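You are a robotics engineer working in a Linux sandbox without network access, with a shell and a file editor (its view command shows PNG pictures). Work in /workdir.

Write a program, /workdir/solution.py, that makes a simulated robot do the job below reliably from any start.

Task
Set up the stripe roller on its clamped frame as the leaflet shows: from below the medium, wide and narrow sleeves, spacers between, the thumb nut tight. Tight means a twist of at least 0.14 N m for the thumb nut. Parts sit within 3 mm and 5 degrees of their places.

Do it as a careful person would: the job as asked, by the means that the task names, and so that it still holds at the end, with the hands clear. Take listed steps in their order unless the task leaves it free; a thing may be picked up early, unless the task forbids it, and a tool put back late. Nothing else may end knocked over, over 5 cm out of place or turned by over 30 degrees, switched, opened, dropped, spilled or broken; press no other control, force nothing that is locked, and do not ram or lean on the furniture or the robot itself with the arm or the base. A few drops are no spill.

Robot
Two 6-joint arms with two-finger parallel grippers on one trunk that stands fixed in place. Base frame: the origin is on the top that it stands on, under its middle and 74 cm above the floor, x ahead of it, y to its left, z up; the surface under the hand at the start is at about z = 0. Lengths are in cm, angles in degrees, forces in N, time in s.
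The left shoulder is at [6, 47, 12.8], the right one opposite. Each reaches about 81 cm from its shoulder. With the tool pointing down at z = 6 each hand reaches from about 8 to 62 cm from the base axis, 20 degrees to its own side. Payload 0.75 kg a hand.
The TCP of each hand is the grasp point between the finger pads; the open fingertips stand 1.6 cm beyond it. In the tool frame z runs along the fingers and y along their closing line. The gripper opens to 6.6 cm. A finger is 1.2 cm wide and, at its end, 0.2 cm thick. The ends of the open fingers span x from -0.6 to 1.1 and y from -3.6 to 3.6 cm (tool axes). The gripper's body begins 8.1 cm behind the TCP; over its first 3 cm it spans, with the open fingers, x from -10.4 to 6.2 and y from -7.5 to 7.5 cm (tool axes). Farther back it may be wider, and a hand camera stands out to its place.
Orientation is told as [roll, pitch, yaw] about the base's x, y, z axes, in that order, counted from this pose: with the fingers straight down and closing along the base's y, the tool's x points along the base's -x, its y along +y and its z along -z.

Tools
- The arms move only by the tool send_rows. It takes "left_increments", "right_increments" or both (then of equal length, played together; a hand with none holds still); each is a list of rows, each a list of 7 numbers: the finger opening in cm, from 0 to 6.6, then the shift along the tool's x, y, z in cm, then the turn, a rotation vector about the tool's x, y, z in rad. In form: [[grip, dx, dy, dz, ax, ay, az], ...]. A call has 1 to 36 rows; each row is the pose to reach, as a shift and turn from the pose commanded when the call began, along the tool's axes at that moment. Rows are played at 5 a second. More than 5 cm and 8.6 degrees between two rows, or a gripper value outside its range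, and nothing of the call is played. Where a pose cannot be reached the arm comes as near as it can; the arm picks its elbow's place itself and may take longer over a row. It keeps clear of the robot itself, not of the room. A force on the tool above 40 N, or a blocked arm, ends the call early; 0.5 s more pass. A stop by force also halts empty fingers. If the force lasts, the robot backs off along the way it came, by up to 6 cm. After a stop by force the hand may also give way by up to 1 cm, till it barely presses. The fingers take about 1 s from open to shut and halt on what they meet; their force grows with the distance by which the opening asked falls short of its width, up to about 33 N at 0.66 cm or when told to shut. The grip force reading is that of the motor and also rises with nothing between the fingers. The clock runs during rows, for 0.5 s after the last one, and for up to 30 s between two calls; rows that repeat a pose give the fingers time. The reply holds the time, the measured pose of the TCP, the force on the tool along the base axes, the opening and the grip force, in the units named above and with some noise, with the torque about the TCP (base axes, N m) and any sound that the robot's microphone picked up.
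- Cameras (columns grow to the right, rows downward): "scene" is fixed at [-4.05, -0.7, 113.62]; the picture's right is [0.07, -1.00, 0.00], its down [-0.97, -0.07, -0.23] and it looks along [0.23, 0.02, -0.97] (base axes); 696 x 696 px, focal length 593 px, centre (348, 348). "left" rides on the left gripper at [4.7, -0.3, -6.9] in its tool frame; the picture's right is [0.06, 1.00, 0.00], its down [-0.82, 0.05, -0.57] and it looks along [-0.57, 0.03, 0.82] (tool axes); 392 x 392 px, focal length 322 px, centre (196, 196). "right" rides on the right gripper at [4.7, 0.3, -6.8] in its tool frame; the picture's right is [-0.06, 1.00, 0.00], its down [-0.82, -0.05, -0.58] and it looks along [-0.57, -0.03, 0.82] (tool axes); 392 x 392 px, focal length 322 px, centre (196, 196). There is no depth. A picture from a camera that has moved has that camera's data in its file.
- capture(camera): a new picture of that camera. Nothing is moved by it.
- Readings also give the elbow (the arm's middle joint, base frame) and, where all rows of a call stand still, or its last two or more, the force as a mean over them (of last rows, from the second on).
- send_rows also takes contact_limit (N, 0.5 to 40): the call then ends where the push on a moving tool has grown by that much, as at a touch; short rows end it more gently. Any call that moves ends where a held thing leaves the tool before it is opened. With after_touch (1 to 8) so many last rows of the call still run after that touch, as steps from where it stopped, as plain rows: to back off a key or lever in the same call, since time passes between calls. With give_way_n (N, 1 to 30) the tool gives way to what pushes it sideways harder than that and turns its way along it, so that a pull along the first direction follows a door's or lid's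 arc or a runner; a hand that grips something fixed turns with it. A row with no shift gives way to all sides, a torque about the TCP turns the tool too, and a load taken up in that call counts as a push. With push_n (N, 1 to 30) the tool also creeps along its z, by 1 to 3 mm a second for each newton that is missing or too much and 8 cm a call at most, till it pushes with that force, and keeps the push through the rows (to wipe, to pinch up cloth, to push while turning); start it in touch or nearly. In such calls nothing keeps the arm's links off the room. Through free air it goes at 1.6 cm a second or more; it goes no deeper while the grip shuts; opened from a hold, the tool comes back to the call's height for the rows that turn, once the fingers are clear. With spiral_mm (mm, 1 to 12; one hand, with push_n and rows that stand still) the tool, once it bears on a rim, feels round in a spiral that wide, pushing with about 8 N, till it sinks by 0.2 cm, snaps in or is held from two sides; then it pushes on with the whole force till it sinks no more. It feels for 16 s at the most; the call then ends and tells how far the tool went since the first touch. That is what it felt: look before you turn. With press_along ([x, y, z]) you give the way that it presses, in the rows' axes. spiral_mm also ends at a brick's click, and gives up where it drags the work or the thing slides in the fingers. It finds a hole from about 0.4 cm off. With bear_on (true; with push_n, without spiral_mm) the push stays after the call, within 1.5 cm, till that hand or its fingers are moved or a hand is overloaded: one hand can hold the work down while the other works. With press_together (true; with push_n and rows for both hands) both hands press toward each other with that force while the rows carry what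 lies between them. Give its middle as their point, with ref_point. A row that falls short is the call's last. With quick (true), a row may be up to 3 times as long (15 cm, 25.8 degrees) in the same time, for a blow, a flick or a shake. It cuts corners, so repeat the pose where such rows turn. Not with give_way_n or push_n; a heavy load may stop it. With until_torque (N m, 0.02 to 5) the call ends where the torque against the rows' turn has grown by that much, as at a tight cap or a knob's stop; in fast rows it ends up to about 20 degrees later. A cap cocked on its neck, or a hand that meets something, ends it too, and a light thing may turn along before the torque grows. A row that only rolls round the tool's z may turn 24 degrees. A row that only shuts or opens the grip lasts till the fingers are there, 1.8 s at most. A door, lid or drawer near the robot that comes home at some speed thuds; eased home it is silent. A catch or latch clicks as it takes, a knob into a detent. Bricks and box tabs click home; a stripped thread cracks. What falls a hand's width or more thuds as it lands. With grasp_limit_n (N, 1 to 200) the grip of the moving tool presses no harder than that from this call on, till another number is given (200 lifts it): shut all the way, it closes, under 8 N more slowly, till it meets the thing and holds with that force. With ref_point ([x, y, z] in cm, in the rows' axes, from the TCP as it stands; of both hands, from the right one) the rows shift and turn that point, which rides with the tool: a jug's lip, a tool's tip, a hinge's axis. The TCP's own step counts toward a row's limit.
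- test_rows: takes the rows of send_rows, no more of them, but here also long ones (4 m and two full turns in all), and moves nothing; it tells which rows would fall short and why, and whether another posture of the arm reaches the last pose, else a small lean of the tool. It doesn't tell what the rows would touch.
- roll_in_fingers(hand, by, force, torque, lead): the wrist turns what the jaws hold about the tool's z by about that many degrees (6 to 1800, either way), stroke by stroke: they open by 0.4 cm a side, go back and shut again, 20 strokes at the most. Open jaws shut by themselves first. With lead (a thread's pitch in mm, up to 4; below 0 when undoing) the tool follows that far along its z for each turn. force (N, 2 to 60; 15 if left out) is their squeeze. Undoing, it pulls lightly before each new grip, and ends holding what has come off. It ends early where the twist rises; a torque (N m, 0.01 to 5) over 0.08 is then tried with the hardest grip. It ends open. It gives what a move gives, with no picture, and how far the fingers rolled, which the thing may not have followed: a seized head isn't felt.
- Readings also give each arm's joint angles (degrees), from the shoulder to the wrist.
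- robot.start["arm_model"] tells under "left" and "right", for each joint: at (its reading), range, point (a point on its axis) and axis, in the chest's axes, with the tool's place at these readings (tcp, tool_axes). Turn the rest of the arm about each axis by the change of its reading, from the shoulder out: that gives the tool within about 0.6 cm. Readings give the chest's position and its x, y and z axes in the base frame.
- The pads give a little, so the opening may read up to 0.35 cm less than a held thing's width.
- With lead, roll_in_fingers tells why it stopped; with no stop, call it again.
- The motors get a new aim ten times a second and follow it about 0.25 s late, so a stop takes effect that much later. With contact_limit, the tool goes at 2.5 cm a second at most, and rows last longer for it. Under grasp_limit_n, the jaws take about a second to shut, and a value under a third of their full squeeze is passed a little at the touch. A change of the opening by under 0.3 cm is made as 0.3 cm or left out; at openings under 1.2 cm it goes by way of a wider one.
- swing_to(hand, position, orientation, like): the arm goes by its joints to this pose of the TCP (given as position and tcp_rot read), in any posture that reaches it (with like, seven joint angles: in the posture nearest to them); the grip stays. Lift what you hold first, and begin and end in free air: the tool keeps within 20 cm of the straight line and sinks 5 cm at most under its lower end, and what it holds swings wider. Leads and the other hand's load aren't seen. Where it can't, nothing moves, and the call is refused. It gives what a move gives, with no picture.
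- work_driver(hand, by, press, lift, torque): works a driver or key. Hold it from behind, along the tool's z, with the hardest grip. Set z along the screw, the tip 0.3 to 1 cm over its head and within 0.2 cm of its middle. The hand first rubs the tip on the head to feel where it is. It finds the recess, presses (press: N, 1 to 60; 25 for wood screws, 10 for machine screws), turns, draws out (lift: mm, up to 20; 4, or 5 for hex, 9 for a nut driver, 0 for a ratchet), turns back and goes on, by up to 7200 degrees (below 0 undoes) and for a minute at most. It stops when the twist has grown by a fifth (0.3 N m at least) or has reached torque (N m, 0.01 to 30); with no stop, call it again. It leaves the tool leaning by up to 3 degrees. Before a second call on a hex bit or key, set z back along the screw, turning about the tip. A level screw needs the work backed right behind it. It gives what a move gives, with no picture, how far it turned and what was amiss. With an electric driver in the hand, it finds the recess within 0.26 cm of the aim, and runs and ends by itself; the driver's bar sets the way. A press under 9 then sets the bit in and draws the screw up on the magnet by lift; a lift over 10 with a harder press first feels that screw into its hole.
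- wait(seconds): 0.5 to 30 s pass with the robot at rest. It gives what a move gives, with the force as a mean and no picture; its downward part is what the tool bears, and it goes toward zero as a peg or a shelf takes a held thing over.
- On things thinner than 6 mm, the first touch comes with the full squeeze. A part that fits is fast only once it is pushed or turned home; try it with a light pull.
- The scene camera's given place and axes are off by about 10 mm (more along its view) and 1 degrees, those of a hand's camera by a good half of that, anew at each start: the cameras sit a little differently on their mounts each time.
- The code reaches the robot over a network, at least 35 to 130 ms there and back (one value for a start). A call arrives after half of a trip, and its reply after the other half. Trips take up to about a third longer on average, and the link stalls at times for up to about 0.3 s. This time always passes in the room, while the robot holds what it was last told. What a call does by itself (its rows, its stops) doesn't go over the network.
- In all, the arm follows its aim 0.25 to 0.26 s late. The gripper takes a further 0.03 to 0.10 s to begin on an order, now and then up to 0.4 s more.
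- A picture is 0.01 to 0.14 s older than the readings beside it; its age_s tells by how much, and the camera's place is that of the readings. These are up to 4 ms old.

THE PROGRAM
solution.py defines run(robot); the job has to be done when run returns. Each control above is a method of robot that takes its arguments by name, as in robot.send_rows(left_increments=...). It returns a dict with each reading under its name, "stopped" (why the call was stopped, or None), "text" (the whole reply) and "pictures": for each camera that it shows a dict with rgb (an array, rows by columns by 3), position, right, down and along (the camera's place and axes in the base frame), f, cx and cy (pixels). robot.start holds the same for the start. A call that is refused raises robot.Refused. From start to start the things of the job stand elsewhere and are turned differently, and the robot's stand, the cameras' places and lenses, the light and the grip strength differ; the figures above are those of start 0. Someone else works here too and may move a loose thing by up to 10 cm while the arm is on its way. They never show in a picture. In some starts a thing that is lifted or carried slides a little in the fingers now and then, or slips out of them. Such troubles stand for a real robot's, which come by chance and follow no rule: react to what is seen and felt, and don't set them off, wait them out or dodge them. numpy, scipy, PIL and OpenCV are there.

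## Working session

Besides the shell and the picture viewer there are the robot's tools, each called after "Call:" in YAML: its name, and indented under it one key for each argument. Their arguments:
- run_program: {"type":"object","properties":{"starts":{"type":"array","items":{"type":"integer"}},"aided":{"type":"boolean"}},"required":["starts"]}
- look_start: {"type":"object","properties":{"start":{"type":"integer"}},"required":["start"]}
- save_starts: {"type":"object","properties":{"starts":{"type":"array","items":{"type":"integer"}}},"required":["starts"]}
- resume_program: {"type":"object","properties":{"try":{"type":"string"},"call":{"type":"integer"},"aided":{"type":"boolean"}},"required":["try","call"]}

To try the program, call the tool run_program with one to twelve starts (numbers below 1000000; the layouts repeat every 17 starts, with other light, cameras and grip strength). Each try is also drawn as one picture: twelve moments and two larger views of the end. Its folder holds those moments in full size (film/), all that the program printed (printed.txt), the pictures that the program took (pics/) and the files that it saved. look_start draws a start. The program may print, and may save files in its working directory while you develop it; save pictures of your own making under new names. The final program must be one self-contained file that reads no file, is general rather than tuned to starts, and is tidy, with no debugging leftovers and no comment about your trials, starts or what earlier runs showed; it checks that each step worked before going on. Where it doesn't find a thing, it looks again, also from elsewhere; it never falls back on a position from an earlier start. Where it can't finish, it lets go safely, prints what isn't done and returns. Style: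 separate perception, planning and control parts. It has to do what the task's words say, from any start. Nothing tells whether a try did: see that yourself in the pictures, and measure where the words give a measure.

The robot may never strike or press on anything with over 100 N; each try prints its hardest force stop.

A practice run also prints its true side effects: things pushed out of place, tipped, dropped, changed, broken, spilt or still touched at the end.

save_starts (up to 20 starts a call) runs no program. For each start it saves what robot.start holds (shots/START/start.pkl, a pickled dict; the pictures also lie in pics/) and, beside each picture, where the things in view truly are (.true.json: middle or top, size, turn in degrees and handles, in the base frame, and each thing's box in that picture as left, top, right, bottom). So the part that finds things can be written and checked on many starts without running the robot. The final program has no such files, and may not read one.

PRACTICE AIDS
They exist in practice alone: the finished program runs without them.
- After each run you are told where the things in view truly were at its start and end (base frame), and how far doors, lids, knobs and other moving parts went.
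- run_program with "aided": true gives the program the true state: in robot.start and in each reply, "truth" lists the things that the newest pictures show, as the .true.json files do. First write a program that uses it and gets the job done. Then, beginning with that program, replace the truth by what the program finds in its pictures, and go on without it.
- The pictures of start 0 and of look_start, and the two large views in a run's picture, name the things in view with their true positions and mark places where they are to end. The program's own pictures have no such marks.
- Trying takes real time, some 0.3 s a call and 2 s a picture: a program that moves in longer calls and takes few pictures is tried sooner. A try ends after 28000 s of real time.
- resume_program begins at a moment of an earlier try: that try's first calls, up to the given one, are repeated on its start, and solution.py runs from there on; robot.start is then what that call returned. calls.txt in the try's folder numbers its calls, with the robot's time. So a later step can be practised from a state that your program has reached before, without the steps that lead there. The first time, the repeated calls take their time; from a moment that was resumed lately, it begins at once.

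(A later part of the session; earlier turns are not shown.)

Call:
run_program:
  starts: [121,126,130,131,132,133,134,135,136,137]
  aided: true

```text
start 121: the program ran to its end; ended at 1416 s after 698 calls; force stops 0; side effects: none; picture: runs/043_start121/film.png
truly, at the start (base frame, cm): orange end cap middle [47.4, -13.4, 1.1], turned 17.0 degrees; core tube middle [27.0, -32.1, 6.0], turned -84.0 degrees; medium roller sleeve middle [25.2, 20.9, 1.3], turned 91.0 degrees; blue spacer middle [18.1, -12.6, 1.2], turned 151.0 degrees; wide roller sleeve middle [28.5, 11.2, 2.1], turned 171.0 degrees; green spacer middle [39.3, -41.4, 0.7], turned 25.0 degrees; narrow roller sleeve middle [36.3, 42.2, 0.7], turned 55.0 degrees; thumb nut middle [27.5, 1.8, 0.8], turned -63.0 degrees; leaflet middle [52.8, 23.7, 13.3], turned -91.0 degrees; red tester pot middle [27.5, 70.0, 1.5], turned -85.0 degrees
truly, at the end (base frame, cm): grey end cap middle [35.5, -2.0, 5.3], turned -153.0 degrees; orange end cap middle [35.5, -2.0, 17.0], turned -14.0 degrees; medium roller sleeve middle [35.5, -2.0, 6.3], turned 117.0 degrees; blue spacer middle [35.6, -1.9, 8.8], turned 170.0 degrees; wide roller sleeve middle [35.5, -1.9, 12.1], turned -157.0 degrees; green spacer middle [35.5, -1.9, 14.9], turned 132.0 degrees; narrow roller sleeve middle [35.5, -1.9, 16.3], turned -29.0 degrees; leaflet middle [52.8, 23.7, 13.3], turned -91.0 degrees; red tester pot middle [27.5, 70.0, 1.5], turned -85.0 degrees
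[208] >DROP wide sleeve from [28. 11. 14.] [([28.2, 10.6, 2.1], 0)]
[210] Trying again: injected
[221] >search_table wide sleeve (array([27. , 10.1,  0. ]), array([-0.  ,  0.01,  1.  ])) truth [([28.2, 10.6, 2.1], 0)]
[292] >PERCH green spacer from [36. -2. 17.] [([36.1, -1.9, 17.1], 39)]
[294] Trying again: injected
[301] >search_rod green spacer (array([35.6, -2. , 16.6]), array([ 0.62, -0.04,  0.79])) truth [([36.1, -1.9, 17.1], 39)]
[370] Trying again: injected seat doubt narrow sleeve
[377] >search_rod narrow sleeve (array([35.3, -2.1, 15.7]), array([0., 0., 1.])) truth [([35.6, -1.9, 16.3], 0)]
[447]    SOUND[447] ['heard: thud']
[449] >DROP thumb nut from [32. -6. 28.] [([0.6, -6.6, 0.8], 0)]
[450] Trying again: injected
[500] Trying again: the thumb nut is not to be seen
[551] Trying again: the thumb nut is not to be seen
[601] Trying again: the thumb nut is not to be seen
[649] Trying again: the thumb nut is not to be seen
[697] Not done: the thumb nut is not to be seen. Still to be fitted: thumb nut.
[698] END calls 698 real 1189

start 126: the program ran to its end; ended at 1120 s after 663 calls; force stops 0; side effects: none; picture: runs/043_start126/film.png
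truly, at the start (base frame, cm): grey end cap middle [11.8, -14.8, 1.1], turned 8.0 degrees; orange end cap middle [47.7, -13.0, 1.1], turned 51.0 degrees; core tube middle [10.9, -31.6, 6.0], turned 26.0 degrees; medium roller sleeve middle [26.9, 18.8, 1.3], turned 160.0 degrees; blue spacer middle [21.1, -28.7, 1.2], turned -125.0 degrees; wide roller sleeve middle [31.1, 8.0, 2.1], turned -59.0 degrees; green spacer middle [22.1, -45.9, 0.7], turned 128.0 degrees; narrow roller sleeve middle [27.6, 32.4, 0.7], turned -43.0 degrees; thumb nut middle [39.1, 5.2, 0.8], turned -95.0 degrees; leaflet middle [57.1, 16.6, 13.3], turned -81.0 degrees
truly, at the end (base frame, cm): orange end cap middle [35.5, -6.9, 17.0], turned 42.0 degrees; medium roller sleeve middle [35.5, -6.9, 6.3], turned 109.0 degrees; blue spacer middle [35.4, -6.9, 8.8], turned -37.0 degrees; wide roller sleeve middle [35.5, -6.9, 12.1], turned -50.0 degrees; green spacer middle [35.5, -6.9, 14.9], turned -50.0 degrees; narrow roller sleeve middle [35.4, -7.0, 16.3], turned -18.0 degrees; thumb nut middle [35.5, -7.0, 18.9], turned -143.0 degrees; leaflet middle [57.1, 16.6, 13.3], turned -81.0 degrees
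[63] Trying again: injected seat doubt grey end cap
[70] >search_rod grey end cap (array([35.2, -7.1,  4.4]), array([0.  , 0.01, 1.  ])) truth [([35.5, -7.0, 5.3], 0)]
[115] >PERCH core tube from [36. -8.  6.] [([36.1, -7.2, 12.2], 3)]
[117] Trying again: injected
[124] >search_rod core tube (array([35.4, -7.4,  6.6]), array([ 0.04, -0.03,  1.  ])) truth [([36.1, -7.2, 12.2], 3)]
[190] Trying again: the medium sleeve is not where it was
[264]    SOUND[264] ['heard: thud']
[266] >DROP blue spacer from [ 21. -29.  14.] [([22.9, -27.8, 1.2], 0)]
[268] Trying again: injected
[279] >search_table blue spacer (array([ 22.5, -28.2,   0. ]), array([-0.01,  0.  ,  1.  ])) truth [([22.9, -27.8, 1.2], 0)]
[457]    SOUND[457] ['heard: thud']
[459] >DROP orange end cap from [38. -8. 22.] [([44.9, -10.3, 1.1], 0)]
[460] Trying again: injected
[471] >search_table orange end cap (array([ 44.5, -10.6,   0. ]), array([ 0.01, -0.01,  1.  ])) truth [([44.9, -10.3, 1.1], 0)]
[602] Trying again: injected nut trouble
[609] >search_rod thumb nut (array([35.3, -7.2, 18.4]), array([-0.02, -0.02,  1.  ])) truth [([35.5, -7.0, 19.1], 0)]
[661] Done: all parts are on the rod and the thumb nut is tight.
[663] END calls 663 real 957

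start 130: the program ran to its end; ended at 1094 s after 654 calls; force stops 0; side effects: none; picture: runs/043_start130/film.png
truly, at the start (base frame, cm): grey end cap middle [4.8, -10.8, 1.1], turned -17.0 degrees; orange end cap middle [27.7, -26.6, 1.1], turned 149.0 degrees; core tube middle [36.9, -18.2, 6.0], turned 27.0 degrees; medium roller sleeve middle [15.0, 14.5, 1.3], turned -12.0 degrees; blue spacer middle [13.5, -11.7, 1.2], turned 24.0 degrees; wide roller sleeve middle [28.5, 20.8, 2.1], turned -110.0 degrees; green spacer middle [25.7, -36.4, 0.7], turned -60.0 degrees; narrow roller sleeve middle [29.3, 33.4, 0.7], turned -121.0 degrees; thumb nut middle [28.9, 8.3, 0.8], turned -54.0 degrees; leaflet middle [48.7, 22.8, 13.3], turned -102.0 degrees; right window middle [71.2, 55.3, 53.7], turned to 0.0 degrees (shut 0.0, open 40.0)
truly, at the end (base frame, cm): grey end cap middle [25.5, -2.0, 5.3], turned 58.0 degrees; orange end cap middle [25.6, -2.0, 17.0], turned 123.0 degrees; core tube middle [25.6, -2.0, 11.1], turned 62.0 degrees; medium roller sleeve middle [25.6, -1.9, 6.3], turned -20.0 degrees; blue spacer middle [25.6, -1.9, 8.8], turned 39.0 degrees; wide roller sleeve middle [25.6, -2.0, 12.1], turned -68.0 degrees; green spacer middle [25.6, -2.0, 14.9], turned -21.0 degrees; narrow roller sleeve middle [25.6, -1.9, 16.3], turned -118.0 degrees; thumb nut middle [25.5, -2.0, 18.9], turned -94.0 degrees; leaflet middle [48.7, 22.8, 13.3], turned -102.0 degrees; right window middle [71.2, 55.3, 53.7], turned to 0.0 degrees (shut 0.0, open 40.0)
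truly, parts that move: right window turns from 0 (shut) to 40 (open) degrees: 0 at the start, 0 to 0 on the way, 0 at the end
[19] >search_table medium sleeve (array([16.2, 13.8,  0.1]), array([-0.05,  0.  ,  1.  ])) truth [([15.0, 14.5, 1.3], 0)]
[95]    SOUND[95] ['heard: thud']
[98] >DROP core tube from [30. -4. 20.] [([35.6, -14.3, 6.0], 0)]
[99] Trying again: injected
[110] >search_table core tube (array([ 36.6, -14.3,   0. ]), array([-0.02, -0.  ,  1.  ])) truth [([35.6, -14.3, 6.0], 0)]
[268] >DROP wide sleeve from [30.  7. 21.] [([31.1, 13.7, 2.1], 0)]
[269] Trying again: injected
[280] >search_table wide sleeve (array([31.7, 12.6,  0. ]), array([-0.01,  0.  ,  1.  ])) truth [([31.1, 13.7, 2.1], 0)]
[398] Trying again: injected seat doubt narrow sleeve
[405] >search_rod narrow sleeve (array([25.9, -2.6, 15.8]), array([-0.,  0.,  1.])) truth [([25.6, -1.9, 16.3], 0)]
[512] >PERCH thumb nut from [26. -2. 19.] [([25.5, -2.0, 19.5], 0)]
[513] Trying again: injected
[520] >search_rod thumb nut (array([26.1, -2.5, 18.8]), array([-0.02, -0.01,  1.  ])) truth [([25.5, -2.0, 19.5], 0)]
[575] Trying again: injected nut trouble
[582] >search_rod thumb nut (array([26.1, -2.5, 18.6]), array([-0.  , -0.01,  1.  ])) truth [([25.5, -2.0, 19.3], 0)]
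[652] Done: all parts are on the rod and the thumb nut is tight.
[654] END calls 654 real 915

start 131: the program ran to its end; ended at 1271 s after 763 calls; force stops 0; side effects: none; picture: runs/043_start131/film.png
truly, at the start (base frame, cm): grey end cap middle [24.7, 8.7, 1.1], turned 84.0 degrees; orange end cap middle [37.1, -26.2, 1.1], turned 109.0 degrees; core tube middle [47.3, -27.4, 6.0], turned -135.0 degrees; medium roller sleeve middle [15.4, 19.5, 1.3], turned 0.0 degrees; blue spacer middle [23.5, -19.7, 1.2], turned -31.0 degrees; wide roller sleeve middle [38.0, 24.0, 2.1], turned -67.0 degrees; green spacer middle [19.5, -35.9, 0.7], turned -104.0 degrees; narrow roller sleeve middle [22.8, 32.9, 0.7], turned -128.0 degrees; thumb nut middle [31.3, 8.1, 0.8], turned -101.0 degrees; leaflet middle [54.6, 16.8, 13.3], turned -88.0 degrees; right window middle [76.2, 55.3, 53.7], turned to 0.0 degrees (shut 0.0, open 40.0)
truly, at the end (base frame, cm): grey end cap middle [30.5, -2.0, 5.3], turned -61.0 degrees; orange end cap middle [30.5, -2.0, 17.0], turned 81.0 degrees; medium roller sleeve middle [30.5, -2.0, 6.3], turned -6.0 degrees; blue spacer middle [30.5, -2.1, 8.8], turned 30.0 degrees; wide roller sleeve middle [30.6, -2.1, 12.1], turned -129.0 degrees; green spacer middle [30.6, -2.1, 14.9], turned 170.0 degrees; narrow roller sleeve middle [30.5, -2.1, 16.3], turned -142.0 degrees; thumb nut middle [30.5, -2.0, 18.9], turned -127.0 degrees; leaflet middle [54.6, 16.8, 13.3], turned -88.0 degrees
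truly, parts that move: right window turns from 0 (shut) to 40 (open) degrees: 0 at the start, 0 to 0 on the way, 0 at the end
[21] Trying again: the grey end cap is not where it was
[37]    SOUND[37] ['heard: thud']
[39] >DROP grey end cap from [30. -2. 22.] [([37.0, 17.5, 1.1], 180)]
[40] Trying again: injected
[52] >search_table grey end cap (array([37.9, 16.8,  2.2]), array([ 0.01,  0.12, -0.99])) truth [([37.0, 17.5, 1.1], 180)]
[83] >search_table upturned grey end cap (array([14.2, -5.2,  2.1]), array([-0.02,  0.01, -1.  ])) truth [([14.3, -5.4, 1.1], 0)]
[103]    SOUND[103] ['heard: thud']
[104] Trying again: the left arm was stopped: stopped in row 13 (left hand): the held thing left the tool; the commanded pose is now the measured one
[115] >search_table grey end cap (array([20.8, -6.4,  0. ]), array([-0.01, -0.01,  1.  ])) truth [([20.8, -6.6, 1.1], 0)]
[231] >DROP medium sleeve from [21. 14. 11.] [([18.1, 16.7, 1.3], 0)]
[233] Trying again: injected
[244] >search_table medium sleeve (array([19. , 16.4,  0. ]), array([-0.01, -0.  ,  1.  ])) truth [([18.1, 16.7, 1.3], 0)]
[410] Trying again: injected seat doubt green spacer
[417] >search_rod green spacer (array([30.9, -1.9, 14.3]), array([-0.01,  0.  ,  1.  ])) truth [([30.6, -2.1, 14.9], 0)]
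[431]    SOUND[431] ['heard: thud']
[433] Trying again: the left arm was stopped: stopped in row 10 (left hand): the held thing left the tool; the commanded pose is now the measured one
[444] >search_table narrow sleeve (array([24.4, 32.9,  0.1]), array([-0.02,  0.01,  1.  ])) truth [([23.1, 33.4, 0.7], 0)]
[467] >PERCH narrow sleeve from [31. -3. 17.] [([31.2, -2.2, 17.2], 31)]
[469] Trying again: injected
[476] >search_rod narrow sleeve (array([31. , -2.2, 16.8]), array([ 0.51, -0.08,  0.86])) truth [([31.2, -2.2, 17.2], 31)]
[682] Trying again: injected nut trouble
[689] >search_rod thumb nut (array([30.8, -1.9, 18.5]), array([-0.  ,  0.01,  1.  ])) truth [([30.5, -2.0, 19.2], 0)]
[761] Done: all parts are on the rod and the thumb nut is tight.
[763] END calls 763 real 1072

start 132: the program ran to its end; ended at 1548 s after 754 calls; force stops 0; side effects: none; picture: runs/043_start132/film.png
truly, at the start (base frame, cm): grey end cap middle [20.5, -3.8, 1.1], turned -1.0 degrees; orange end cap middle [43.7, -15.4, 1.1], turned -66.0 degrees; core tube middle [6.9, -25.2, 6.0], turned 167.0 degrees; medium roller sleeve middle [21.8, 17.2, 1.3], turned 88.0 degrees; blue spacer middle [25.4, -22.4, 1.2], turned -130.0 degrees; wide roller sleeve middle [42.6, 16.0, 2.1], turned -123.0 degrees; green spacer middle [39.2, -39.4, 0.7], turned -109.0 degrees; narrow roller sleeve middle [27.1, 32.0, 0.7], turned 166.0 degrees; thumb nut middle [27.0, -6.2, 0.8], turned -117.0 degrees; red tester pot middle [27.5, 65.0, 1.5], turned -85.0 degrees; blue tester pot middle [17.5, 66.0, 1.5], turned -110.0 degrees
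truly, at the end (base frame, cm): orange end cap middle [35.5, -7.0, 17.0], turned -163.0 degrees; medium roller sleeve middle [35.5, -7.0, 6.3], turned 73.0 degrees; wide roller sleeve middle [35.4, -7.1, 12.1], turned -47.0 degrees; narrow roller sleeve middle [35.4, -7.1, 16.3], turned 24.0 degrees; thumb nut middle [5.1, -3.1, 0.8], turned -30.0 degrees; red tester pot middle [27.5, 65.0, 1.5], turned -85.0 degrees; blue tester pot middle [17.5, 66.0, 1.5], turned -110.0 degrees; leaflet middle [60.7, 13.8, 13.3], turned -87.0 degrees
truly, parts that move: green mailer right inner wall turns from 90 (shut) to 0 (open) degrees: -0 at the start, -0 to -0 on the way, -0 at the end
[54] Trying again: injected seat doubt grey end cap
[61] >search_rod grey end cap (array([35.9, -6.4,  4.4]), array([-0.01,  0.01,  1.  ])) truth [([35.5, -7.0, 5.3], 0)]
[115] Trying again: what was taken for the medium sleeve is the narrow sleeve
[227] >PERCH wide sleeve from [37. -6. 18.] [([35.9, -7.3, 18.4], 16)]
[229] Trying again: injected
[236] >search_rod wide sleeve (array([35.7, -6.6, 16.6]), array([ 0.26, -0.11,  0.96])) truth [([35.9, -7.3, 18.4], 16)]
[287] Trying again: the green spacer is not where it was
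[361]    SOUND[361] ['heard: thud']
[363] >DROP narrow sleeve from [37. -6. 22.] [([18.3, 6.7, 0.7], 0)]
[364] Trying again: injected
[375] >search_table narrow sleeve (array([19. ,  6.9,  0.1]), array([-0.02,  0.01,  1.  ])) truth [([18.3, 6.7, 0.7], 0)]
[489]    SOUND[489] ['heard: thud']
[491] >DROP thumb nut from [35. -7. 22.] [([5.0, -3.2, 0.8], 0)]
[492] Trying again: injected
[546] Trying again: the thumb nut is not to be seen
[561] >search_table thumb nut (array([ 4.9, -3. ,  0. ]), array([-0.02,  0.02,  1.  ])) truth [([5.0, -3.2, 0.8], 0)]
[577] Trying again: the right arm was stopped: the pose is out of reach
[639] Trying again: the thumb nut is not to be seen
[697] Trying again: the thumb nut is not to be seen
[753] Not done: the thumb nut is not to be seen. Still to be fitted: thumb nut.
[754] END calls 754 real 1261

start 133: the program ran to its end; ended at 1119 s after 679 calls; force stops 0; side effects: none; picture: runs/043_start133/film.png
truly, at the start (base frame, cm): grey end cap middle [21.3, -0.3, 1.1], turned 28.0 degrees; orange end cap middle [31.0, -31.5, 1.1], turned -139.0 degrees; core tube middle [42.2, -21.7, 6.0], turned 97.0 degrees; medium roller sleeve middle [19.7, 17.9, 1.3], turned -28.0 degrees; blue spacer middle [17.4, -15.7, 1.2], turned -129.0 degrees; wide roller sleeve middle [32.8, 17.2, 2.1], turned -109.0 degrees; green spacer middle [17.3, -25.8, 0.7], turned 160.0 degrees; narrow roller sleeve middle [23.0, 27.2, 0.7], turned 2.0 degrees; thumb nut middle [34.8, 8.5, 0.8], turned -127.0 degrees; blue tester pot middle [12.5, 66.0, 1.5], turned -110.0 degrees
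truly, at the end (base frame, cm): grey end cap middle [30.5, -7.0, 5.3], turned 59.0 degrees; orange end cap middle [30.5, -7.0, 17.0], turned 27.0 degrees; medium roller sleeve middle [30.4, -6.9, 6.3], turned 47.0 degrees; blue spacer middle [30.5, -7.0, 8.8], turned -121.0 degrees; wide roller sleeve middle [30.4, -7.0, 12.1], turned -93.0 degrees; green spacer middle [30.4, -7.0, 14.9], turned 109.0 degrees; narrow roller sleeve middle [30.5, -6.9, 16.3], turned 23.0 degrees; thumb nut middle [30.5, -7.0, 18.9], turned -165.0 degrees; blue tester pot middle [12.5, 66.0, 1.5], turned -110.0 degrees
truly, parts that move: right window turns from 0 (shut) to 40 (open) degrees: 0 at the start, 0 to 0 on the way, 0 at the end
[136] >PERCH medium sleeve from [32. -7. 17.] [([31.2, -7.0, 17.7], 27)]
[138] Trying again: injected
[145] >search_rod medium sleeve (array([30.8, -6.6, 16.7]), array([0.44, 0.01, 0.9 ])) truth [([31.2, -7.0, 17.7], 27)]
[339]    SOUND[339] ['heard: thud']
[341] >DROP narrow sleeve from [31. -6. 22.] [([28.0, 4.3, 0.7], 180)]
[342] Trying again: injected
[353] >search_table narrow sleeve (array([29.2,  4.1,  0. ]), array([-0.01,  0.01,  1.  ])) truth [([28.0, 4.3, 0.7], 180)]
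[407]    SOUND[407] ['heard: thud']
[409] >DROP orange end cap from [ 33. -10.  33.] [([38.5, -0.7, 1.1], 180)]
[410] Trying again: injected
[422] >search_table orange end cap (array([37.7, -0.4,  2.1]), array([ 0.  , -0.01, -1.  ])) truth [([38.5, -0.7, 1.1], 180)]
[450] >search_table upturned orange end cap (array([13.6, 17.5,  2.2]), array([-0.5 , -0.39, -0.77])) truth [([12.0, 17.4, 1.4], 39)]
[549] Trying again: injected nut trouble
[556] >search_rod thumb nut (array([30.8, -6.7, 18.7]), array([0.05, 0.05, 1.  ])) truth [([30.5, -7.0, 19.4], 0)]
[634] Trying again: injected seat doubt thumb nut
[640] >search_rod thumb nut (array([30.8, -6.6, 18.2]), array([-0.01,  0.02,  1.  ])) truth [([30.5, -7.0, 18.9], 0)]
[677] Done: all parts are on the rod and the thumb nut is tight.
[679] END calls 679 real 974

start 134: the program ran to its end; ended at 121 s after 52 calls; force stops 0; side effects: none; picture: runs/043_start134/film.png
truly, at the start (base frame, cm): grey end cap middle [11.8, 6.6, 1.1], turned 174.0 degrees; orange end cap middle [8.5, -8.7, 1.1], turned -54.0 degrees; core tube middle [46.0, -28.5, 6.0], turned -37.0 degrees; medium roller sleeve middle [10.5, 16.0, 1.3], turned -61.0 degrees; blue spacer middle [11.3, -22.5, 1.2], turned 58.0 degrees; wide roller sleeve middle [30.3, 17.2, 2.1], turned -159.0 degrees; green spacer middle [22.5, -33.9, 0.7], turned 121.0 degrees; narrow roller sleeve middle [30.3, 26.3, 0.7], turned 117.0 degrees; thumb nut middle [37.1, -4.0, 0.8], turned -85.0 degrees; red tester pot middle [17.5, 65.0, 1.5], turned -85.0 degrees; leaflet middle [47.2, 21.1, 13.3], turned -91.0 degrees
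truly, at the end (base frame, cm): grey end cap middle [19.4, -7.1, 1.2], turned -18.0 degrees; orange end cap middle [8.5, -8.7, 1.1], turned -54.0 degrees; core tube middle [46.0, -28.5, 6.0], turned -37.0 degrees; medium roller sleeve middle [10.5, 16.0, 1.3], turned -61.0 degrees; blue spacer middle [11.3, -22.5, 1.2], turned 58.0 degrees; wide roller sleeve middle [30.3, 17.2, 2.1], turned -159.0 degrees; green spacer middle [22.5, -33.9, 0.7], turned 121.0 degrees; narrow roller sleeve middle [30.3, 26.3, 0.7], turned 117.0 degrees; thumb nut middle [37.1, -4.0, 0.8], turned -85.0 degrees; leaflet middle [47.2, 21.1, 13.3], turned -91.0 degrees; red tester pot middle [17.5, 65.0, 1.5], turned -85.0 degrees; right window middle [71.2, 50.3, 53.7], turned to 0.0 degrees (shut 0.0, open 40.0)
truly, parts that move: right window turns from 0 (shut) to 40 (open) degrees: 0 at the start, 0 to 0 on the way, 0 at the end
[30]    SOUND[30] ['heard: thud']
[32] >DROP grey end cap from [26. -7. 22.] [([19.4, -7.1, 1.2], 173)]
[33] Trying again: injected
[45] >search_table grey end cap (array([20.1, -7.4,  2.3]), array([ 0.13,  0.34, -0.93])) truth [([19.4, -7.1, 1.2], 173)]
[52] Trying again: the right arm was stopped: the pose is out of reach
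[52] Trying again: there is no free way for the arm
[52] Trying again: there is no free way for the arm
[52] Trying again: there is no free way for the arm
[52] Not done: there is no free way for the arm. Still to be fitted: grey end cap, core tube, medium sleeve, blue spacer, wide sleeve, green spacer, narrow sleeve, orange end cap, thumb nut.
[52] END calls 52 real 115

start 135: the program ran to its end; ended at 1006 s after 625 calls; force stops 0; side effects: none; picture: runs/043_start135/film.png
truly, at the start (base frame, cm): grey end cap middle [21.3, 5.5, 1.1], turned -177.0 degrees; orange end cap middle [13.7, -4.7, 1.1], turned -143.0 degrees; core tube middle [45.0, -19.0, 6.0], turned 63.0 degrees; medium roller sleeve middle [22.2, 24.3, 1.3], turned -115.0 degrees; blue spacer middle [27.2, -28.9, 1.2], turned -161.0 degrees; wide roller sleeve middle [31.4, 21.4, 2.1], turned 130.0 degrees; green spacer middle [9.9, -30.0, 0.7], turned -61.0 degrees; narrow roller sleeve middle [24.2, 34.6, 0.7], turned -117.0 degrees; thumb nut middle [30.2, 13.6, 0.8], turned -97.0 degrees
truly, at the end (base frame, cm): grey end cap middle [30.5, -2.0, 5.3], turned 160.0 degrees; orange end cap middle [30.5, -1.9, 17.0], turned -105.0 degrees; medium roller sleeve middle [30.5, -1.9, 6.3], turned 180.0 degrees; blue spacer middle [30.5, -1.9, 8.8], turned -130.0 degrees; wide roller sleeve middle [30.5, -1.9, 12.1], turned 141.0 degrees; green spacer middle [30.5, -1.9, 14.9], turned 175.0 degrees; narrow roller sleeve middle [30.5, -1.9, 16.3], turned -177.0 degrees; thumb nut middle [30.5, -2.0, 18.9], turned -111.0 degrees; leaflet middle [52.2, 14.8, 13.3], turned -84.0 degrees; right window middle [76.2, 55.3, 53.7], turned to 0.0 degrees (shut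 0.0, open 40.0)
truly, parts that move: right window turns from 0 (shut) to 40 (open) degrees: 0 at the start, 0 to 0 on the way, 0 at the end
[123]    SOUND[123] ['heard: thud']
[125] >DROP medium sleeve from [28.  4. 22.] [([26.5, 4.9, 1.3], 0)]
[126] Trying again: injected
[137] >search_table medium sleeve (array([26.3,  5.6,  0. ]), array([-0.01,  0.01,  1.  ])) truth [([26.5, 4.9, 1.3], 0)]
[217] >PERCH blue spacer from [29. -0. 17.] [([30.9, -1.8, 17.6], 18)]
[219] Trying again: injected
[226] >search_rod blue spacer (array([29.8, -1.1, 16.5]), array([0.35, 0.16, 0.92])) truth [([30.9, -1.8, 17.6], 18)]
[425] Trying again: injected seat doubt orange end cap
[432] >search_rod orange end cap (array([30. , -1.1, 16. ]), array([0.01, 0.01, 1.  ])) truth [([30.5, -1.9, 17.0], 0)]
[474] >DROP thumb nut from [12.  6. 13.] [([13.8, 5.6, 0.8], 0)]
[476] Trying again: injected
[487] >search_table thumb nut (array([13.4,  6.1,  0.1]), array([ 0.02, -0.03,  1.  ])) truth [([13.8, 5.6, 0.8], 0)]
[538] Trying again: injected nut trouble
[545] >search_rod thumb nut (array([30. , -1.1, 18.6]), array([-0.01, -0.02,  1.  ])) truth [([30.5, -2.0, 19.3], 0)]
[623] Done: all parts are on the rod and the thumb nut is tight.
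[625] END calls 625 real 883

start 136: the program ran to its end; ended at 1112 s after 687 calls; force stops 0; side effects: none; picture: runs/043_start136/film.png
truly, at the start (base frame, cm): grey end cap middle [40.5, -6.0, 1.1], turned -124.0 degrees; orange end cap middle [39.2, -27.4, 1.1], turned -131.0 degrees; core tube middle [14.9, -20.5, 6.0], turned -80.0 degrees; medium roller sleeve middle [21.6, 13.6, 1.3], turned -121.0 degrees; blue spacer middle [22.4, -22.5, 1.2], turned 130.0 degrees; wide roller sleeve middle [33.5, 20.6, 2.1], turned 56.0 degrees; green spacer middle [19.4, -30.0, 0.7], turned -73.0 degrees; narrow roller sleeve middle [30.0, 32.1, 0.7], turned -69.0 degrees; thumb nut middle [35.5, 10.9, 0.8], turned 144.0 degrees; red tester pot middle [22.5, 70.0, 1.5], turned -85.0 degrees; leaflet middle [51.8, 21.4, 13.3], turned -85.0 degrees; blue tester pot middle [12.5, 71.0, 1.5], turned -110.0 degrees
truly, at the end (base frame, cm): grey end cap middle [30.5, -2.0, 5.3], turned 136.0 degrees; orange end cap middle [30.5, -2.0, 17.0], turned -130.0 degrees; medium roller sleeve middle [30.5, -1.9, 6.3], turned -160.0 degrees; blue spacer middle [30.4, -1.9, 8.8], turned -158.0 degrees; wide roller sleeve middle [30.5, -2.0, 12.1], turned 46.0 degrees; green spacer middle [30.4, -1.9, 14.9], turned -144.0 degrees; narrow roller sleeve middle [30.5, -1.9, 16.3], turned -133.0 degrees; thumb nut middle [30.5, -2.0, 18.9], turned 87.0 degrees; leaflet middle [51.8, 21.4, 13.3], turned -85.0 degrees; red tester pot middle [22.5, 70.0, 1.5], turned -85.0 degrees; blue tester pot middle [12.5, 71.0, 1.5], turned -110.0 degrees
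truly, parts that move: right window turns from 0 (shut) to 40 (open) degrees: 0 at the start, 0 to 0 on the way, 0 at the end
[98] >PERCH core tube from [30. -2.  7.] [([31.2, -1.8, 12.3], 2)]
[100] Trying again: injected
[107] >search_rod core tube (array([30.1, -2.3,  6.6]), array([0.02, 0.  , 1.  ])) truth [([31.2, -1.8, 12.3], 2)]
[226]    SOUND[226] ['heard: thud']
[228] >DROP blue spacer from [ 24. -16.  22.] [([23.3, -19.8, 1.2], 0)]
[229] Trying again: injected
[240] >search_table blue spacer (array([ 22.9, -20. ,   0. ]), array([-0.01,  0.01,  1.  ])) truth [([23.3, -19.8, 1.2], 0)]
[298]    SOUND[298] ['heard: thud']
[300] >DROP wide sleeve from [34. 14. 21.] [([32.6, 17.8, 2.1], 0)]
[301] Trying again: injected
[312] >search_table wide sleeve (array([31.9, 16.9,  0. ]), array([-0.01,  0.  ,  1.  ])) truth [([32.6, 17.8, 2.1], 0)]
[526] Trying again: injected nut trouble
[533] >search_rod thumb nut (array([29.9, -2.2, 18.7]), array([ 0.  , -0.01,  1.  ])) truth [([30.5, -2.0, 19.4], 0)]
[626] Trying again: injected seat doubt thumb nut
[632] >search_rod thumb nut (array([29.8, -2.2, 18.2]), array([0., 0., 1.])) truth [([30.5, -2.0, 18.9], 0)]
[685] Done: all parts are on the rod and the thumb nut is tight.
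[687] END calls 687 real 933

start 137: the program ran to its end; ended at 1169 s after 714 calls; force stops 0; side effects: none; picture: runs/043_start137/film.png
truly, at the start (base frame, cm): grey end cap middle [12.7, 7.0, 1.1], turned 139.0 degrees; orange end cap middle [19.2, -8.8, 1.1], turned -143.0 degrees; core tube middle [41.4, -28.4, 6.0], turned -50.0 degrees; medium roller sleeve middle [15.3, 21.2, 1.3], turned -85.0 degrees; blue spacer middle [19.9, -21.7, 1.2], turned -16.0 degrees; wide roller sleeve middle [31.9, 22.2, 2.1], turned 97.0 degrees; green spacer middle [21.4, -37.8, 0.7], turned -17.0 degrees; narrow roller sleeve middle [30.7, 38.2, 0.7], turned -64.0 degrees; thumb nut middle [32.5, 10.8, 0.8], turned -135.0 degrees; leaflet middle [51.8, 19.6, 13.3], turned -82.0 degrees
truly, at the end (base frame, cm): grey end cap middle [30.5, -2.0, 5.3], turned 34.0 degrees; orange end cap middle [30.5, -2.0, 17.0], turned -141.0 degrees; medium roller sleeve middle [30.5, -2.0, 6.3], turned -176.0 degrees; blue spacer middle [30.5, -1.9, 8.8], turned 43.0 degrees; wide roller sleeve middle [30.4, -2.0, 12.1], turned 108.0 degrees; green spacer middle [30.4, -2.0, 14.9], turned -98.0 degrees; narrow roller sleeve middle [30.5, -1.9, 16.3], turned -156.0 degrees; thumb nut middle [30.5, -2.0, 18.9], turned -175.0 degrees; leaflet middle [51.8, 19.6, 13.3], turned -82.0 degrees
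[30]    SOUND[30] ['heard: thud']
[32] >DROP grey end cap from [12.  7. 15.] [([12.6, 7.0, 1.1], 0)]
[34] Trying again: injected
[45] >search_table grey end cap (array([12.5,  7. ,  0. ]), array([-0.  ,  0.01,  1.  ])) truth [([12.6, 7.0, 1.1], 0)]
[168] Trying again: injected seat doubt core tube
[175] >search_rod core tube (array([30.1, -1.8,  5.4]), array([-0.  , -0.01,  1.  ])) truth [([30.6, -2.0, 11.1], 0)]
[184] Trying again: the medium sleeve is not where it was
[370] Trying again: the left arm was stopped: stopped in row 8 (left hand): the held thing left the tool; the commanded pose is now the measured one
[381] >search_table narrow sleeve (array([32.6, 31.5,  0. ]), array([-0.02,  0.01,  1.  ])) truth [([32.5, 31.9, 0.7], 0)]
[436]    SOUND[436] ['heard: thud']
[438] >DROP orange end cap from [30. -2. 22.] [([26.0, 12.6, 1.1], 0)]
[439] Trying again: injected
[450] >search_table orange end cap (array([25.8, 12.3,  0. ]), array([ 0.02, -0.  ,  1.  ])) truth [([26.0, 12.6, 1.1], 0)]
[556] >PERCH thumb nut from [29. -1. 19.] [([30.5, -2.0, 19.5], 0)]
[557] Trying again: injected
[564] >search_rod thumb nut (array([30.2, -1.6, 18.9]), array([-0.01,  0.02,  1.  ])) truth [([30.5, -2.0, 19.5], 0)]
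[639] Trying again: injected nut trouble
[646] >search_rod thumb nut (array([30.2, -1.6, 18.4]), array([-0.01,  0.01,  1.  ])) truth [([30.5, -2.0, 19.1], 0)]
[712] Done: all parts are on the rod and the thumb nut is tight.
[714] END calls 714 real 976
```

```bash
cd /workdir/dev; ./lg 043_start134 40 53; echo; ./lg 043_start132 560 582; cat src/60_arm.py
```

```text
 fit 040_right fit_with_care s0.81 c0.79 v0.71 d [ 0.02 0.06 -0.06] tilt [0.08 0.3 ] 0.2s
 learn right [-0. 0.11 -0.11 -1.19 -1.17 2.62] left tilt [0.06 0.16] pos [26.39 -7.1 0.01]
 fit 040_right find_on_rod None 0.6s [([19.4, -7.1, 1.2], 173)]
SEAT grey end cap None [([19.4, -7.1, 1.2], 173)]
== search_table call 40 sim 84 real 77
 mv[41] l n23 travel err [-0.07 -0.07 0.38] [-0.7 -0.8 -0.2] lead [0.47 0.16 0.34] F [-1.4 -0.1 -2.1] w 4.56
 mv[42] r n9 travel err [0.28 0.2 0.43] [ 1.2 -0.6 -0.5] lead [0.1 0.11 0.3 ] F [-1.7 -1.7 -0.5] w 6.60
 WAYUP[43] grey end cap axis z -0.93 s 0.81 0.58 gain -0.09 margin 0.00 False [([19.4, -7.1, 1.2], 173)]
 fit 043_right find_stray s0.80 c0.98 v1.00 (array([20.08, -7.45, 2.3 ]), array([ 0.13, 0.34, -0.93])) 1.4s [([19.4, -7.1, 1.2], 173)]
 mv[44] r n12 travel err [-0.09 -0.35 0.02] [-0.9 0. 0.5] lead [-0.3 -0. -0.35] F [0.6 0.3 1.7] w 6.60
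 WAYUP[45] grey end cap axis z -0.99 s 0.61 0.43 gain -0.10 margin 0.00 False [([19.4, -7.1, 1.2], 173)]
 fit 045_right find_stray s0.61 c0.93 v1.00 (array([20.25, -6.72, 2.2 ]), array([ 0.07, -0.09, -0.99])) 3.0s [([19.4, -7.1, 1.2], 173)]
>search_table grey end cap (array([20.1, -7.4, 2.3]), array([ 0.13, 0.34, -0.93])) truth [([19.4, -7.1, 1.2], 173)]
 mv[46] r n24 travel err [0.13 0.17 0.28] [ 1.3 -1.1 -0.2] lead [ 0.09 -0.2 0.87] F [-0.4 0.1 -1.5] w 6.60
PLAN upturned grey end cap plan_tipping ('right', -47, 100, 39, array([26., 4., 0.]), 1.2217304763960306)
== pick call 46 sim 105 real 97
 mv[48] r n35 travel err [ 0.1 0.02 -0.01] [ 0.1 -0.2 -0.4] lead [ 0. -0.13 1.28] F [-0.3 5.7 0.1] w 6.60
 fit 049_right sight_part s0.75 c0.86 v1.00 d [0. 0.05 0.34] tilt [-5.4 0.3] 0.2s
 WAYUP[49] upturned grey end cap axis z 1.00 s 0.76 0.52 gain -0.11 margin 0.03 False [([19.4, -7.1, 1.2], 173)]
 [50] send_rows stopped=None | ['right hand out of reach, approached as far as the arm can: row 7 (row 7: joint 5 at its end (1 is at the shoulder); short by 0.8 cm and 3
 mv[50] r n7 settle err [-0.07 0.39 1.08] [ 3.9 -0.5 -0. ] lead [0.19 0.26 0.66] F [-0.8 -3.7 0.3] w 6.60
== clear_hand call 50 sim 119 real 104
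 grip[51] right 6.6 -> 6.6 0.1
 [52] send_rows stopped=None | ['right hand out of reach, approached as far as the arm can: row 1 (row 1: joint 5 at its end (1 is at the shoulder); short by 1.1 cm and 1
 mv[52] r n4 _ err [ 0.78 -2.73 -2.83] [-0.1 -0.1 -0. ] lead [-0.3 0.4 0.66] F [-1.1 -4.2 0. ] w 6.60
Trying again: the right arm was stopped: the pose is out of reach
Trying again: there is no free way for the arm
Trying again: there is no free way for the arm
Trying again: there is no free way for the arm
Not done: there is no free way for the arm. Still to be fitted: grey end cap, core tube, medium sleeve, blue spacer, wide sleeve, green spacer, narrow sleeve, orange end 
END calls 52 real 115

 mv[560] r n8 travel err [ 0.47 -0.01 0.05] [-0.6 -0.4 -1.4] lead [-0.37 -0.18 -0.09] F [-0.5 0.9 0.8] w 4.62
 WAYUP[561] thumb nut axis [ 0.02 -0.47 0.88] level 1.3 facing 0.92 dark -0.77 False [([5.0, -3.2, 0.8], 0)]
 fit 561_right find_stray s0.50 c0.91 v0.61 (array([ 5.31, -3.34, 0.65]), array([ 0.02, -0.47, 0.88])) 2.3s [([5.0, -3.2, 0.8], 0)]
>search_table thumb nut (array([ 4.9, -3. , 0. ]), array([-0.02, 0.02, 1. ])) truth [([5.0, -3.2, 0.8], 0)]
 mv[562] r n32 travel err [-0.24 0.82 0.37] [ 1.7 -0.8 1.4] lead [ 0.22 -0.33 0.8 ] F [ 0.6 -0.2 -1.1] w 4.62
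PLAN thumb nut plan_part None
PLAN thumb nut plan_relay ('right', 35, 151, 106, array([18., 0., 0.]), None)
== pick call 562 sim 1008 real 910
 mv[563] r n31 travel err [ 0.2 -0.15 -0.95] [-1.3 -1.1 -0.2] lead [-0.16 0.49 0.63] F [ 0.4 -1.6 -0.1] w 4.93
 fit 564_right sight_part s0.87 c0.92 v1.00 d [-0.13 0.01 -0.07] tilt [0.41 0.4 ] 0.1s
 WAYUP[564] thumb nut axis [0.01 0.01 1. ] level 1.3 facing 0.60 dark -1.07 False [([5.0, -3.2, 0.8], 0)]
 learn right [ 0.18 -0.22 -0.25 0.48 0.04 1.75] left tilt [0.34 0.24] pos [ 4.74 -2.93 -0.04]
 mv[565] r n7 settle err [ 0.25 -0.27 -0.02] [-0.4 -0.1 0.2] lead [-0.63 0.14 0.07] F [ 0.4 -0.7 0.5] w 4.93
 mv[566] r n1 settle err [0.09 0.22 0.06] [0.3 0.1 0.5] lead [-0.52 0.61 0.56] F [-0.9 -2. 0.2] w 4.93
 st[566] r calls 2 miss [0.09 0.22 0.06] askew 0.8 bend 97
 fit 567_right sight_part s0.82 c0.87 v1.00 d [-0.01 -0.08 0.07] tilt [0.54 0.26] 0.1s
 learn right [ 0.16 -0.2 -0.23 0.42 -0.03 1.58] left tilt [0.4 0.15] pos [ 4.77 -3.01 0.01]
 mv[568] r n4 settle err [ 0.12 0.23 -0.09] [-0.1 -0.1 -0.2] lead [-0.74 -0.03 0.11] F [-0.1 1.1 1.1] w 4.93
 st[569] r calls 2 miss [-0.07 -0.05 -0.17] askew 1.0 bend 98
 fit 570_right sight_part s0.70 c0.68 v1.00 d [-0.03 0.04 0.02] tilt [0.36 0.18] 0.1s
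 learn right [ 0.15 -0.2 -0.22 0.38 -0.09 1.45] left tilt [0.26 0.09] pos [ 4.77 -2.97 0.02]
 mv[571] r n1 settle err [-0.06 0.02 0.04] [0.1 0.1 0.3] lead [-0.62 0.17 0.98] F [ 1.9 2.7 -1.2] w 4.93
 st[571] r calls 1 miss [-0.06 0.02 0.04] askew 0.4 bend 98
 grip[572] right 0.0 -> 2.65 28.7
 [573] send_rows stopped=None | ["right hand out of reach, approached as far as the arm can: row 1 (row 1: the arm would meet the robot's body; short by 1.3 cm and 1.0 de
 mv[573] r n4 lift err [ 0.05 0.03 -2.92] [ 0.2 -0.1 -0.1] lead [-0.37 0.88 1.54] F [0.6 1.7 0.2] w 2.65
== clear_hand call 573 sim 1028 real 922
 [574] send_rows stopped=None | ["right hand out of reach, approached as far as the arm can: row 1 (row 1: the arm would meet the robot's body; short by 0.7 cm and 0.0 de
 mv[574] r n4 lift err [-0. 0. -2.99] [0. 0. 0.] lead [-0.37 0.88 1.54] F [ 0.9 3.3 -0.3] w 2.65
 [575] send_rows stopped=None | ["right hand out of reach, approached as far as the arm can: row 1 (row 1: the arm would meet the robot's body; short by 0.8 cm and 0.0 de
 mv[575] r n4 lift err [ 0. 0. -3.] [0. 0. 0.] lead [-0.37 0.88 1.54] F [ 0.5 1.9 -0.2] w 2.65
 grip[576] right 4.6 -> 4.56 0.0
 mv[577] r n4 _ err [-0.1 -0.34 -0.17] [-0.4 0.2 0.3] lead [0.11 1.12 1.7 ] F [-0.7 -0.9 -0.6] w 4.56
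Trying again: the right arm was stopped: the pose is out of reach
 mv[578] r n31 travel err [0.46 1.08 0.75] [ 0.6 -1.1 1.2] lead [ 0.01 -0.57 0.1 ] F [-1.6 -0.1 -1.8] w 4.56
== survey call 579 sim 1040 real 929
 room [35.83 -6.45 -0. ] {'thumb': [5.2, -2.6]}
== search_rod call 579 sim 1040 real 929
 mv[580] l n22 travel err [-0.36 0.14 -0.44] [ 0.6 -0.3 0.2] lead [-0. -0.46 0.66] F [-1.2 1.2 -0.8] w 4.62
 fit 581_left fit_with_care s0.81 c0.86 v0.97 d [ 0.01 0.01 -0.01] tilt [-0.1 -0.1] 0.4s
 learn left [-0.88 -0.53 -0.09 3.74 -1.33 1.79] left tilt [-0.08 -0.08] pos [35.98 -6.67 -0. ]
 fit 581_left find_on_rod None 0.1s [([5.1, -3.1, 0.8], 0)]
SEAT thumb nut None [([5.1, -3.1, 0.8], 0)]
 mv[582] r n17 travel err [ 0.01 -0.62 -0.61] [-1.3 1. -0.2] lead [-0.03 0.57 0.69] F [-0.8 -0.9 -1.5] w 4.56
# ======================================================================== control: the arms

JOINT_ERRORS = np.array([0.3, 0.5, 0.5, 1.5, 1.2, 3.5]) * DEG    # how far the readings may be off
FRICTION = np.array([0.32, 0.62, 0.6, 0, 0, 0]) * DEG            # how far a moving joint trails its aim
MOST_SAG = np.array([0.8, 2.2, 2.4, 4.5, 2.0, 3.5]) * DEG        # and how far its load may draw it off
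PRESSING = 9.0                                                   # N; more is not friction alone


class Link:
    """The line to the robot; it keeps the last readings."""

    def __init__(self, robot):
        self.robot, self.readings = robot, robot.start

    def call(self, name, **arguments):
        try:
            self.readings = getattr(self.robot, name)(**arguments)
        except self.robot.Refused as refusal:
            raise Trouble(f"the robot refused {name}: {refusal}") from refusal
        return self.readings

    def picture(self, camera):
        return self.robot.capture(camera=camera)["pictures"][camera]


class Arm:
    """One arm with its hand and camera.

    Poses are true ones, as far as the camera has shown how the joints' readings are off.
    """

    def __init__(self, link, side):
        start = link.readings
        self.link, self.side = link, side
        self.linkage = Linkage(start["arm_model"][side], np.array(start["chest position"]))
        self.mount = self.read.inverse() @ camera_pose(start["pictures"][side])
        self.mount_support = 0.5
        self.aim, self.grip = self.read, OPEN
        self.sag = np.zeros(6)
        self.offsets, self.doubt = np.zeros(6), np.diag(JOINT_ERRORS ** 2)
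        self.learned_at = self.linkage.angles(self.read)
        self.load = None      # (part, its pose in the tool's frame)
        self.frame = None     # the roller's frame as this arm's camera saw it last

    def reading(self, name):
        return np.array(self.link.readings[f"{self.side}_{name}"])

    @property
    def read(self):
        turned = Rotation.from_euler("xyz", self.reading("tcp_rot"), degrees=True).as_matrix()
        return Pose(self.reading("position"), turned @ FINGERS_DOWN)

    @property
    def tool(self):
        return self.linkage.pose(self.linkage.angles(self.read) + self.offsets)

    @property
    def width(self):
        return float(self.reading("grip_width"))

    @property
    def twist(self):
        """The torque, in N m, against a clockwise turn of the wrist."""
        return float(-self.reading("ft_torque") @ self.read.axis)

    @property
    def spin_angle(self):
        return self.linkage.angles(self.aim)[5]

    @property
    def behind(self):
        return self.linkage.angles(self.aim) - self.linkage.angles(self.read)

    @property
    def trail(self):
        """The share of friction in how far each joint is behind its aim."""
        return np.clip(self.behind - self.sag, -FRICTION, FRICTION)

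    @property
    def held(self):
        return self.tool @ self.load[1]

    @property
    def point(self):
        """The working point in the tool's frame: the foot of what it holds, or the fingertips."""
        return self.load[1].p if self.load else FINGERTIP

    @property
    def azimuth(self):
        x, y, _ = self.tool.R[:, 1]
        return np.arctan2(-x, y)

    @property
    def tilt(self):
        """The hand's tilt if what it holds stood upright."""
        x, _, z = self.load[1].axis
        return np.arctan2(-x, -z)

    def holding(self, place, azimuth, tilt=None):
        """The tool's pose that holds its part on a place: upright, unless the hand is to have a given tilt."""
        part, grip = self.load
        axes = tool_axes(azimuth, self.tilt if tilt is None else tilt)
        return setting_down(part, grip, place, turn_onto(axes @ grip.axis, UP) @ axes if tilt is None else axes)

    # ---- moving

    def play(self, rows, aim, **options):
        """Play rows that end at an aim. Tells why the hand did not get there, if it did not."""
        reply = self.link.call("send_rows", **{f"{self.side}_increments": rows}, **options)
        self.aim = self.read if reply["stopped"] else aim
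        if not reply["stopped"] and "out of reach" in reply["text"]:
            self.aim = self.linkage.pose(self.linkage.angles(self.read) + self.sag + self.trail)
            if np.linalg.norm(self.aim.p - aim.p) > 1:
                return "the pose is out of reach"
        return reply["stopped"]

    def send(self, aims, **options):
        steps = [self.aim.inverse() @ aim for aim in aims]
        rows = [[float(v) for v in (self.grip, *step.p, *turn_vector(step.R))] for step in steps]
        return self.play(rows, aims[-1], **options)

    def follow(self, way, free=True):
        """Move along poses, leading each joint by its friction and its sag, which a move through free air shows."""
        for first in range(0, len(way), 34):
            angles, trail = self.linkage.angles(self.read), self.trail
            aims, last = [], angles
            for tool in way[first:first + 34]:
                goal = self.linkage.angles(tool) - self.offsets
                trail = np.where(np.abs(goal - last) > 0.03 * DEG, np.sign(goal - last) * FRICTION, trail)
                aims.append(self.linkage.pose(goal + self.sag + trail))
                last = goal
            aims = [step for a, b in zip([self.aim] + aims, aims) for step in line(a, b, 4.5, 8 * DEG)]
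            for part in range(0, len(aims), 36):
                stopped = self.send(aims[part:part + 36])
                if stopped:
                    return stopped
            if free and np.linalg.norm(self.reading("force")) < PRESSING:
                moved = np.abs(self.linkage.angles(self.read) - angles) > 1.5 * DEG
                self.sag = np.clip(self.behind - np.where(moved, trail, self.trail), -MOST_SAG, MOST_SAG)
        return None

    def move(self, way, free=True):
        stopped = self.follow(way, free)
        if stopped:
            raise Trouble(f"the {self.side} arm was stopped: {stopped}")

    def miss(self, goal):
        return self.tool.place(self.point) - goal.place(self.point)

    def settle(self, goal, sideways, vertical, tries=6):
        """Go straight to a pose and work off what is left at the working point, within two tolerances.

        Small misses are left to the wrist, whose joints do not stick. Gives the goal as the hand then stands.
        """
        for count in range(tries):
            miss, lever = self.miss(goal), self.tool.R @ (self.point + self.linkage.hand * UP)
            shift = np.array([-miss[0], -miss[1], miss[:2] @ lever[:2] / min(lever[2], -5.0)])
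            if np.linalg.norm(turn_vector(goal.R @ self.tool.R.T)) > (2 if count else 1) * DEG:
                self.move(line(self.tool, goal, 1.0))
            elif np.hypot(*miss[:2]) < sideways and abs(miss[2]) < vertical:
                break
            elif np.linalg.norm(shift) < 0.4 and abs(miss[2] + shift[2]) < vertical:
                wrist = self.aim.place(-self.linkage.hand * UP)
                self.send([self.aim.turned(turn_onto(unit(lever), unit(lever + shift)), wrist)])
            else:
                self.move(line(self.tool, self.tool.shifted(-miss), 1.0))
            if self.reading("force")[2] > PRESSING:
                break
        return self.tool.shifted(-self.miss(goal))

    def lower(self, top, depth, step):
        """Go straight down from a pose, step by step, and tell whether nothing was in the way."""
        count = int(np.ceil(depth / step))
        for k in range(count):
            goal = top.shifted(-(k + 1) / count * depth * UP)
            self.move(line(self.tool, goal, 0.7), free=k == 0 and step < 0.35)
            if self.miss(goal)[2] > 0.45 + 0.1 * step:
                return False
        return True

    def relax(self):
        """Take back the lead on the big joints, so that they stay where they are."""
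        lead = np.where(FRICTION > 0, self.behind - self.sag, 0)
        self.send([self.linkage.pose(self.linkage.angles(self.aim) - lead)])

    def spin(self, to, step=23 * DEG, **options):
        """Turn the last joint alone to an angle. Tells why it did not get there, if it did not."""
        by = to - self.spin_angle
        turns = np.linspace(0, by, int(abs(by) / step) + 2)[1:]
        rows = [[self.grip, 0.0, 0.0, 0.0, 0.0, 0.0, float(angle)] for angle in turns]
        return self.play(rows, self.aim @ Pose(R=about_z(by)), **options)

    def set_grip(self, opening, **options):
        self.grip = opening
        self.send([self.aim] * 2, **options)

    def grips(self, part):
        return self.grip == 0 and abs(self.width - part.grip_width + 0.1) < 0.45

    # ---- seeing

    def look(self):
        view = View(self.link.picture(self.side), self.tool @ self.mount)
        return view.without(finger_hulls(self.tool, self.width))

    def find_mount(self):
        """Correct the camera's place on the hand by where it sees the fingers, and tell whether it does."""
        view = View(self.link.picture(self.side), self.tool @ self.mount)
        guess = Guess(self.tool, 0.7, 0.4 * DEG, 0.4 * DEG, self.mount.p)
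        fit = fit_shape(view, fingers_shape(self.width), guess, count=30, budget=150000)
        if fit and fit.support > self.mount_support:
            self.mount, self.mount_support = fit.pose.inverse() @ view.pose, fit.support
        return self.mount_support > 0.83

    def learn(self, fit, height, facing=None):
        """Learn the joints' offsets from a thing that stands upright with its pivot at a known height.

        A pose for `facing` tells how it is turned. Gives the thing's pose as it then appears.
        """
        angles, before = self.linkage.angles(self.read), self.tool
        moved = min(1.0, np.linalg.norm(angles - self.learned_at) / (40 * DEG))
        self.doubt, self.learned_at = self.doubt + np.diag(moved * (0.15 * JOINT_ERRORS + 0.05 * DEG) ** 2), angles
        axes, points, _ = self.linkage.chain(angles + self.offsets)
        effect = np.vstack([np.cross(axes, fit.pivot - points)[:, 2], axes.T])
        miss = np.array([height - fit.pivot[2], *turn_vector((facing or upright(fit.pose)).R @ fit.pose.R.T)])
        noise = 4 * fit.covariance[2:, 2:] + np.diag([0.3, 0.5 * DEG, 0.5 * DEG, 1.2 * DEG if facing else 9]) ** 2
        weight = np.linalg.inv(effect @ self.doubt @ effect.T + noise)
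        if miss @ weight @ miss < 30:
            gain = self.doubt @ effect.T @ weight
            self.offsets = self.offsets + gain @ miss
            self.doubt = self.doubt - gain @ effect @ self.doubt
        return self.tool @ before.inverse() @ fit.pose

    @property
    def tilt_doubt(self):
        """How far the true upright may be from the one that this arm reckons with."""
        axes = self.linkage.chain(self.linkage.angles(self.read))[0][:, :2]
        return float(np.sqrt(np.linalg.eigvalsh(axes.T @ self.doubt @ axes).max() + (1.0 * DEG) ** 2))
```

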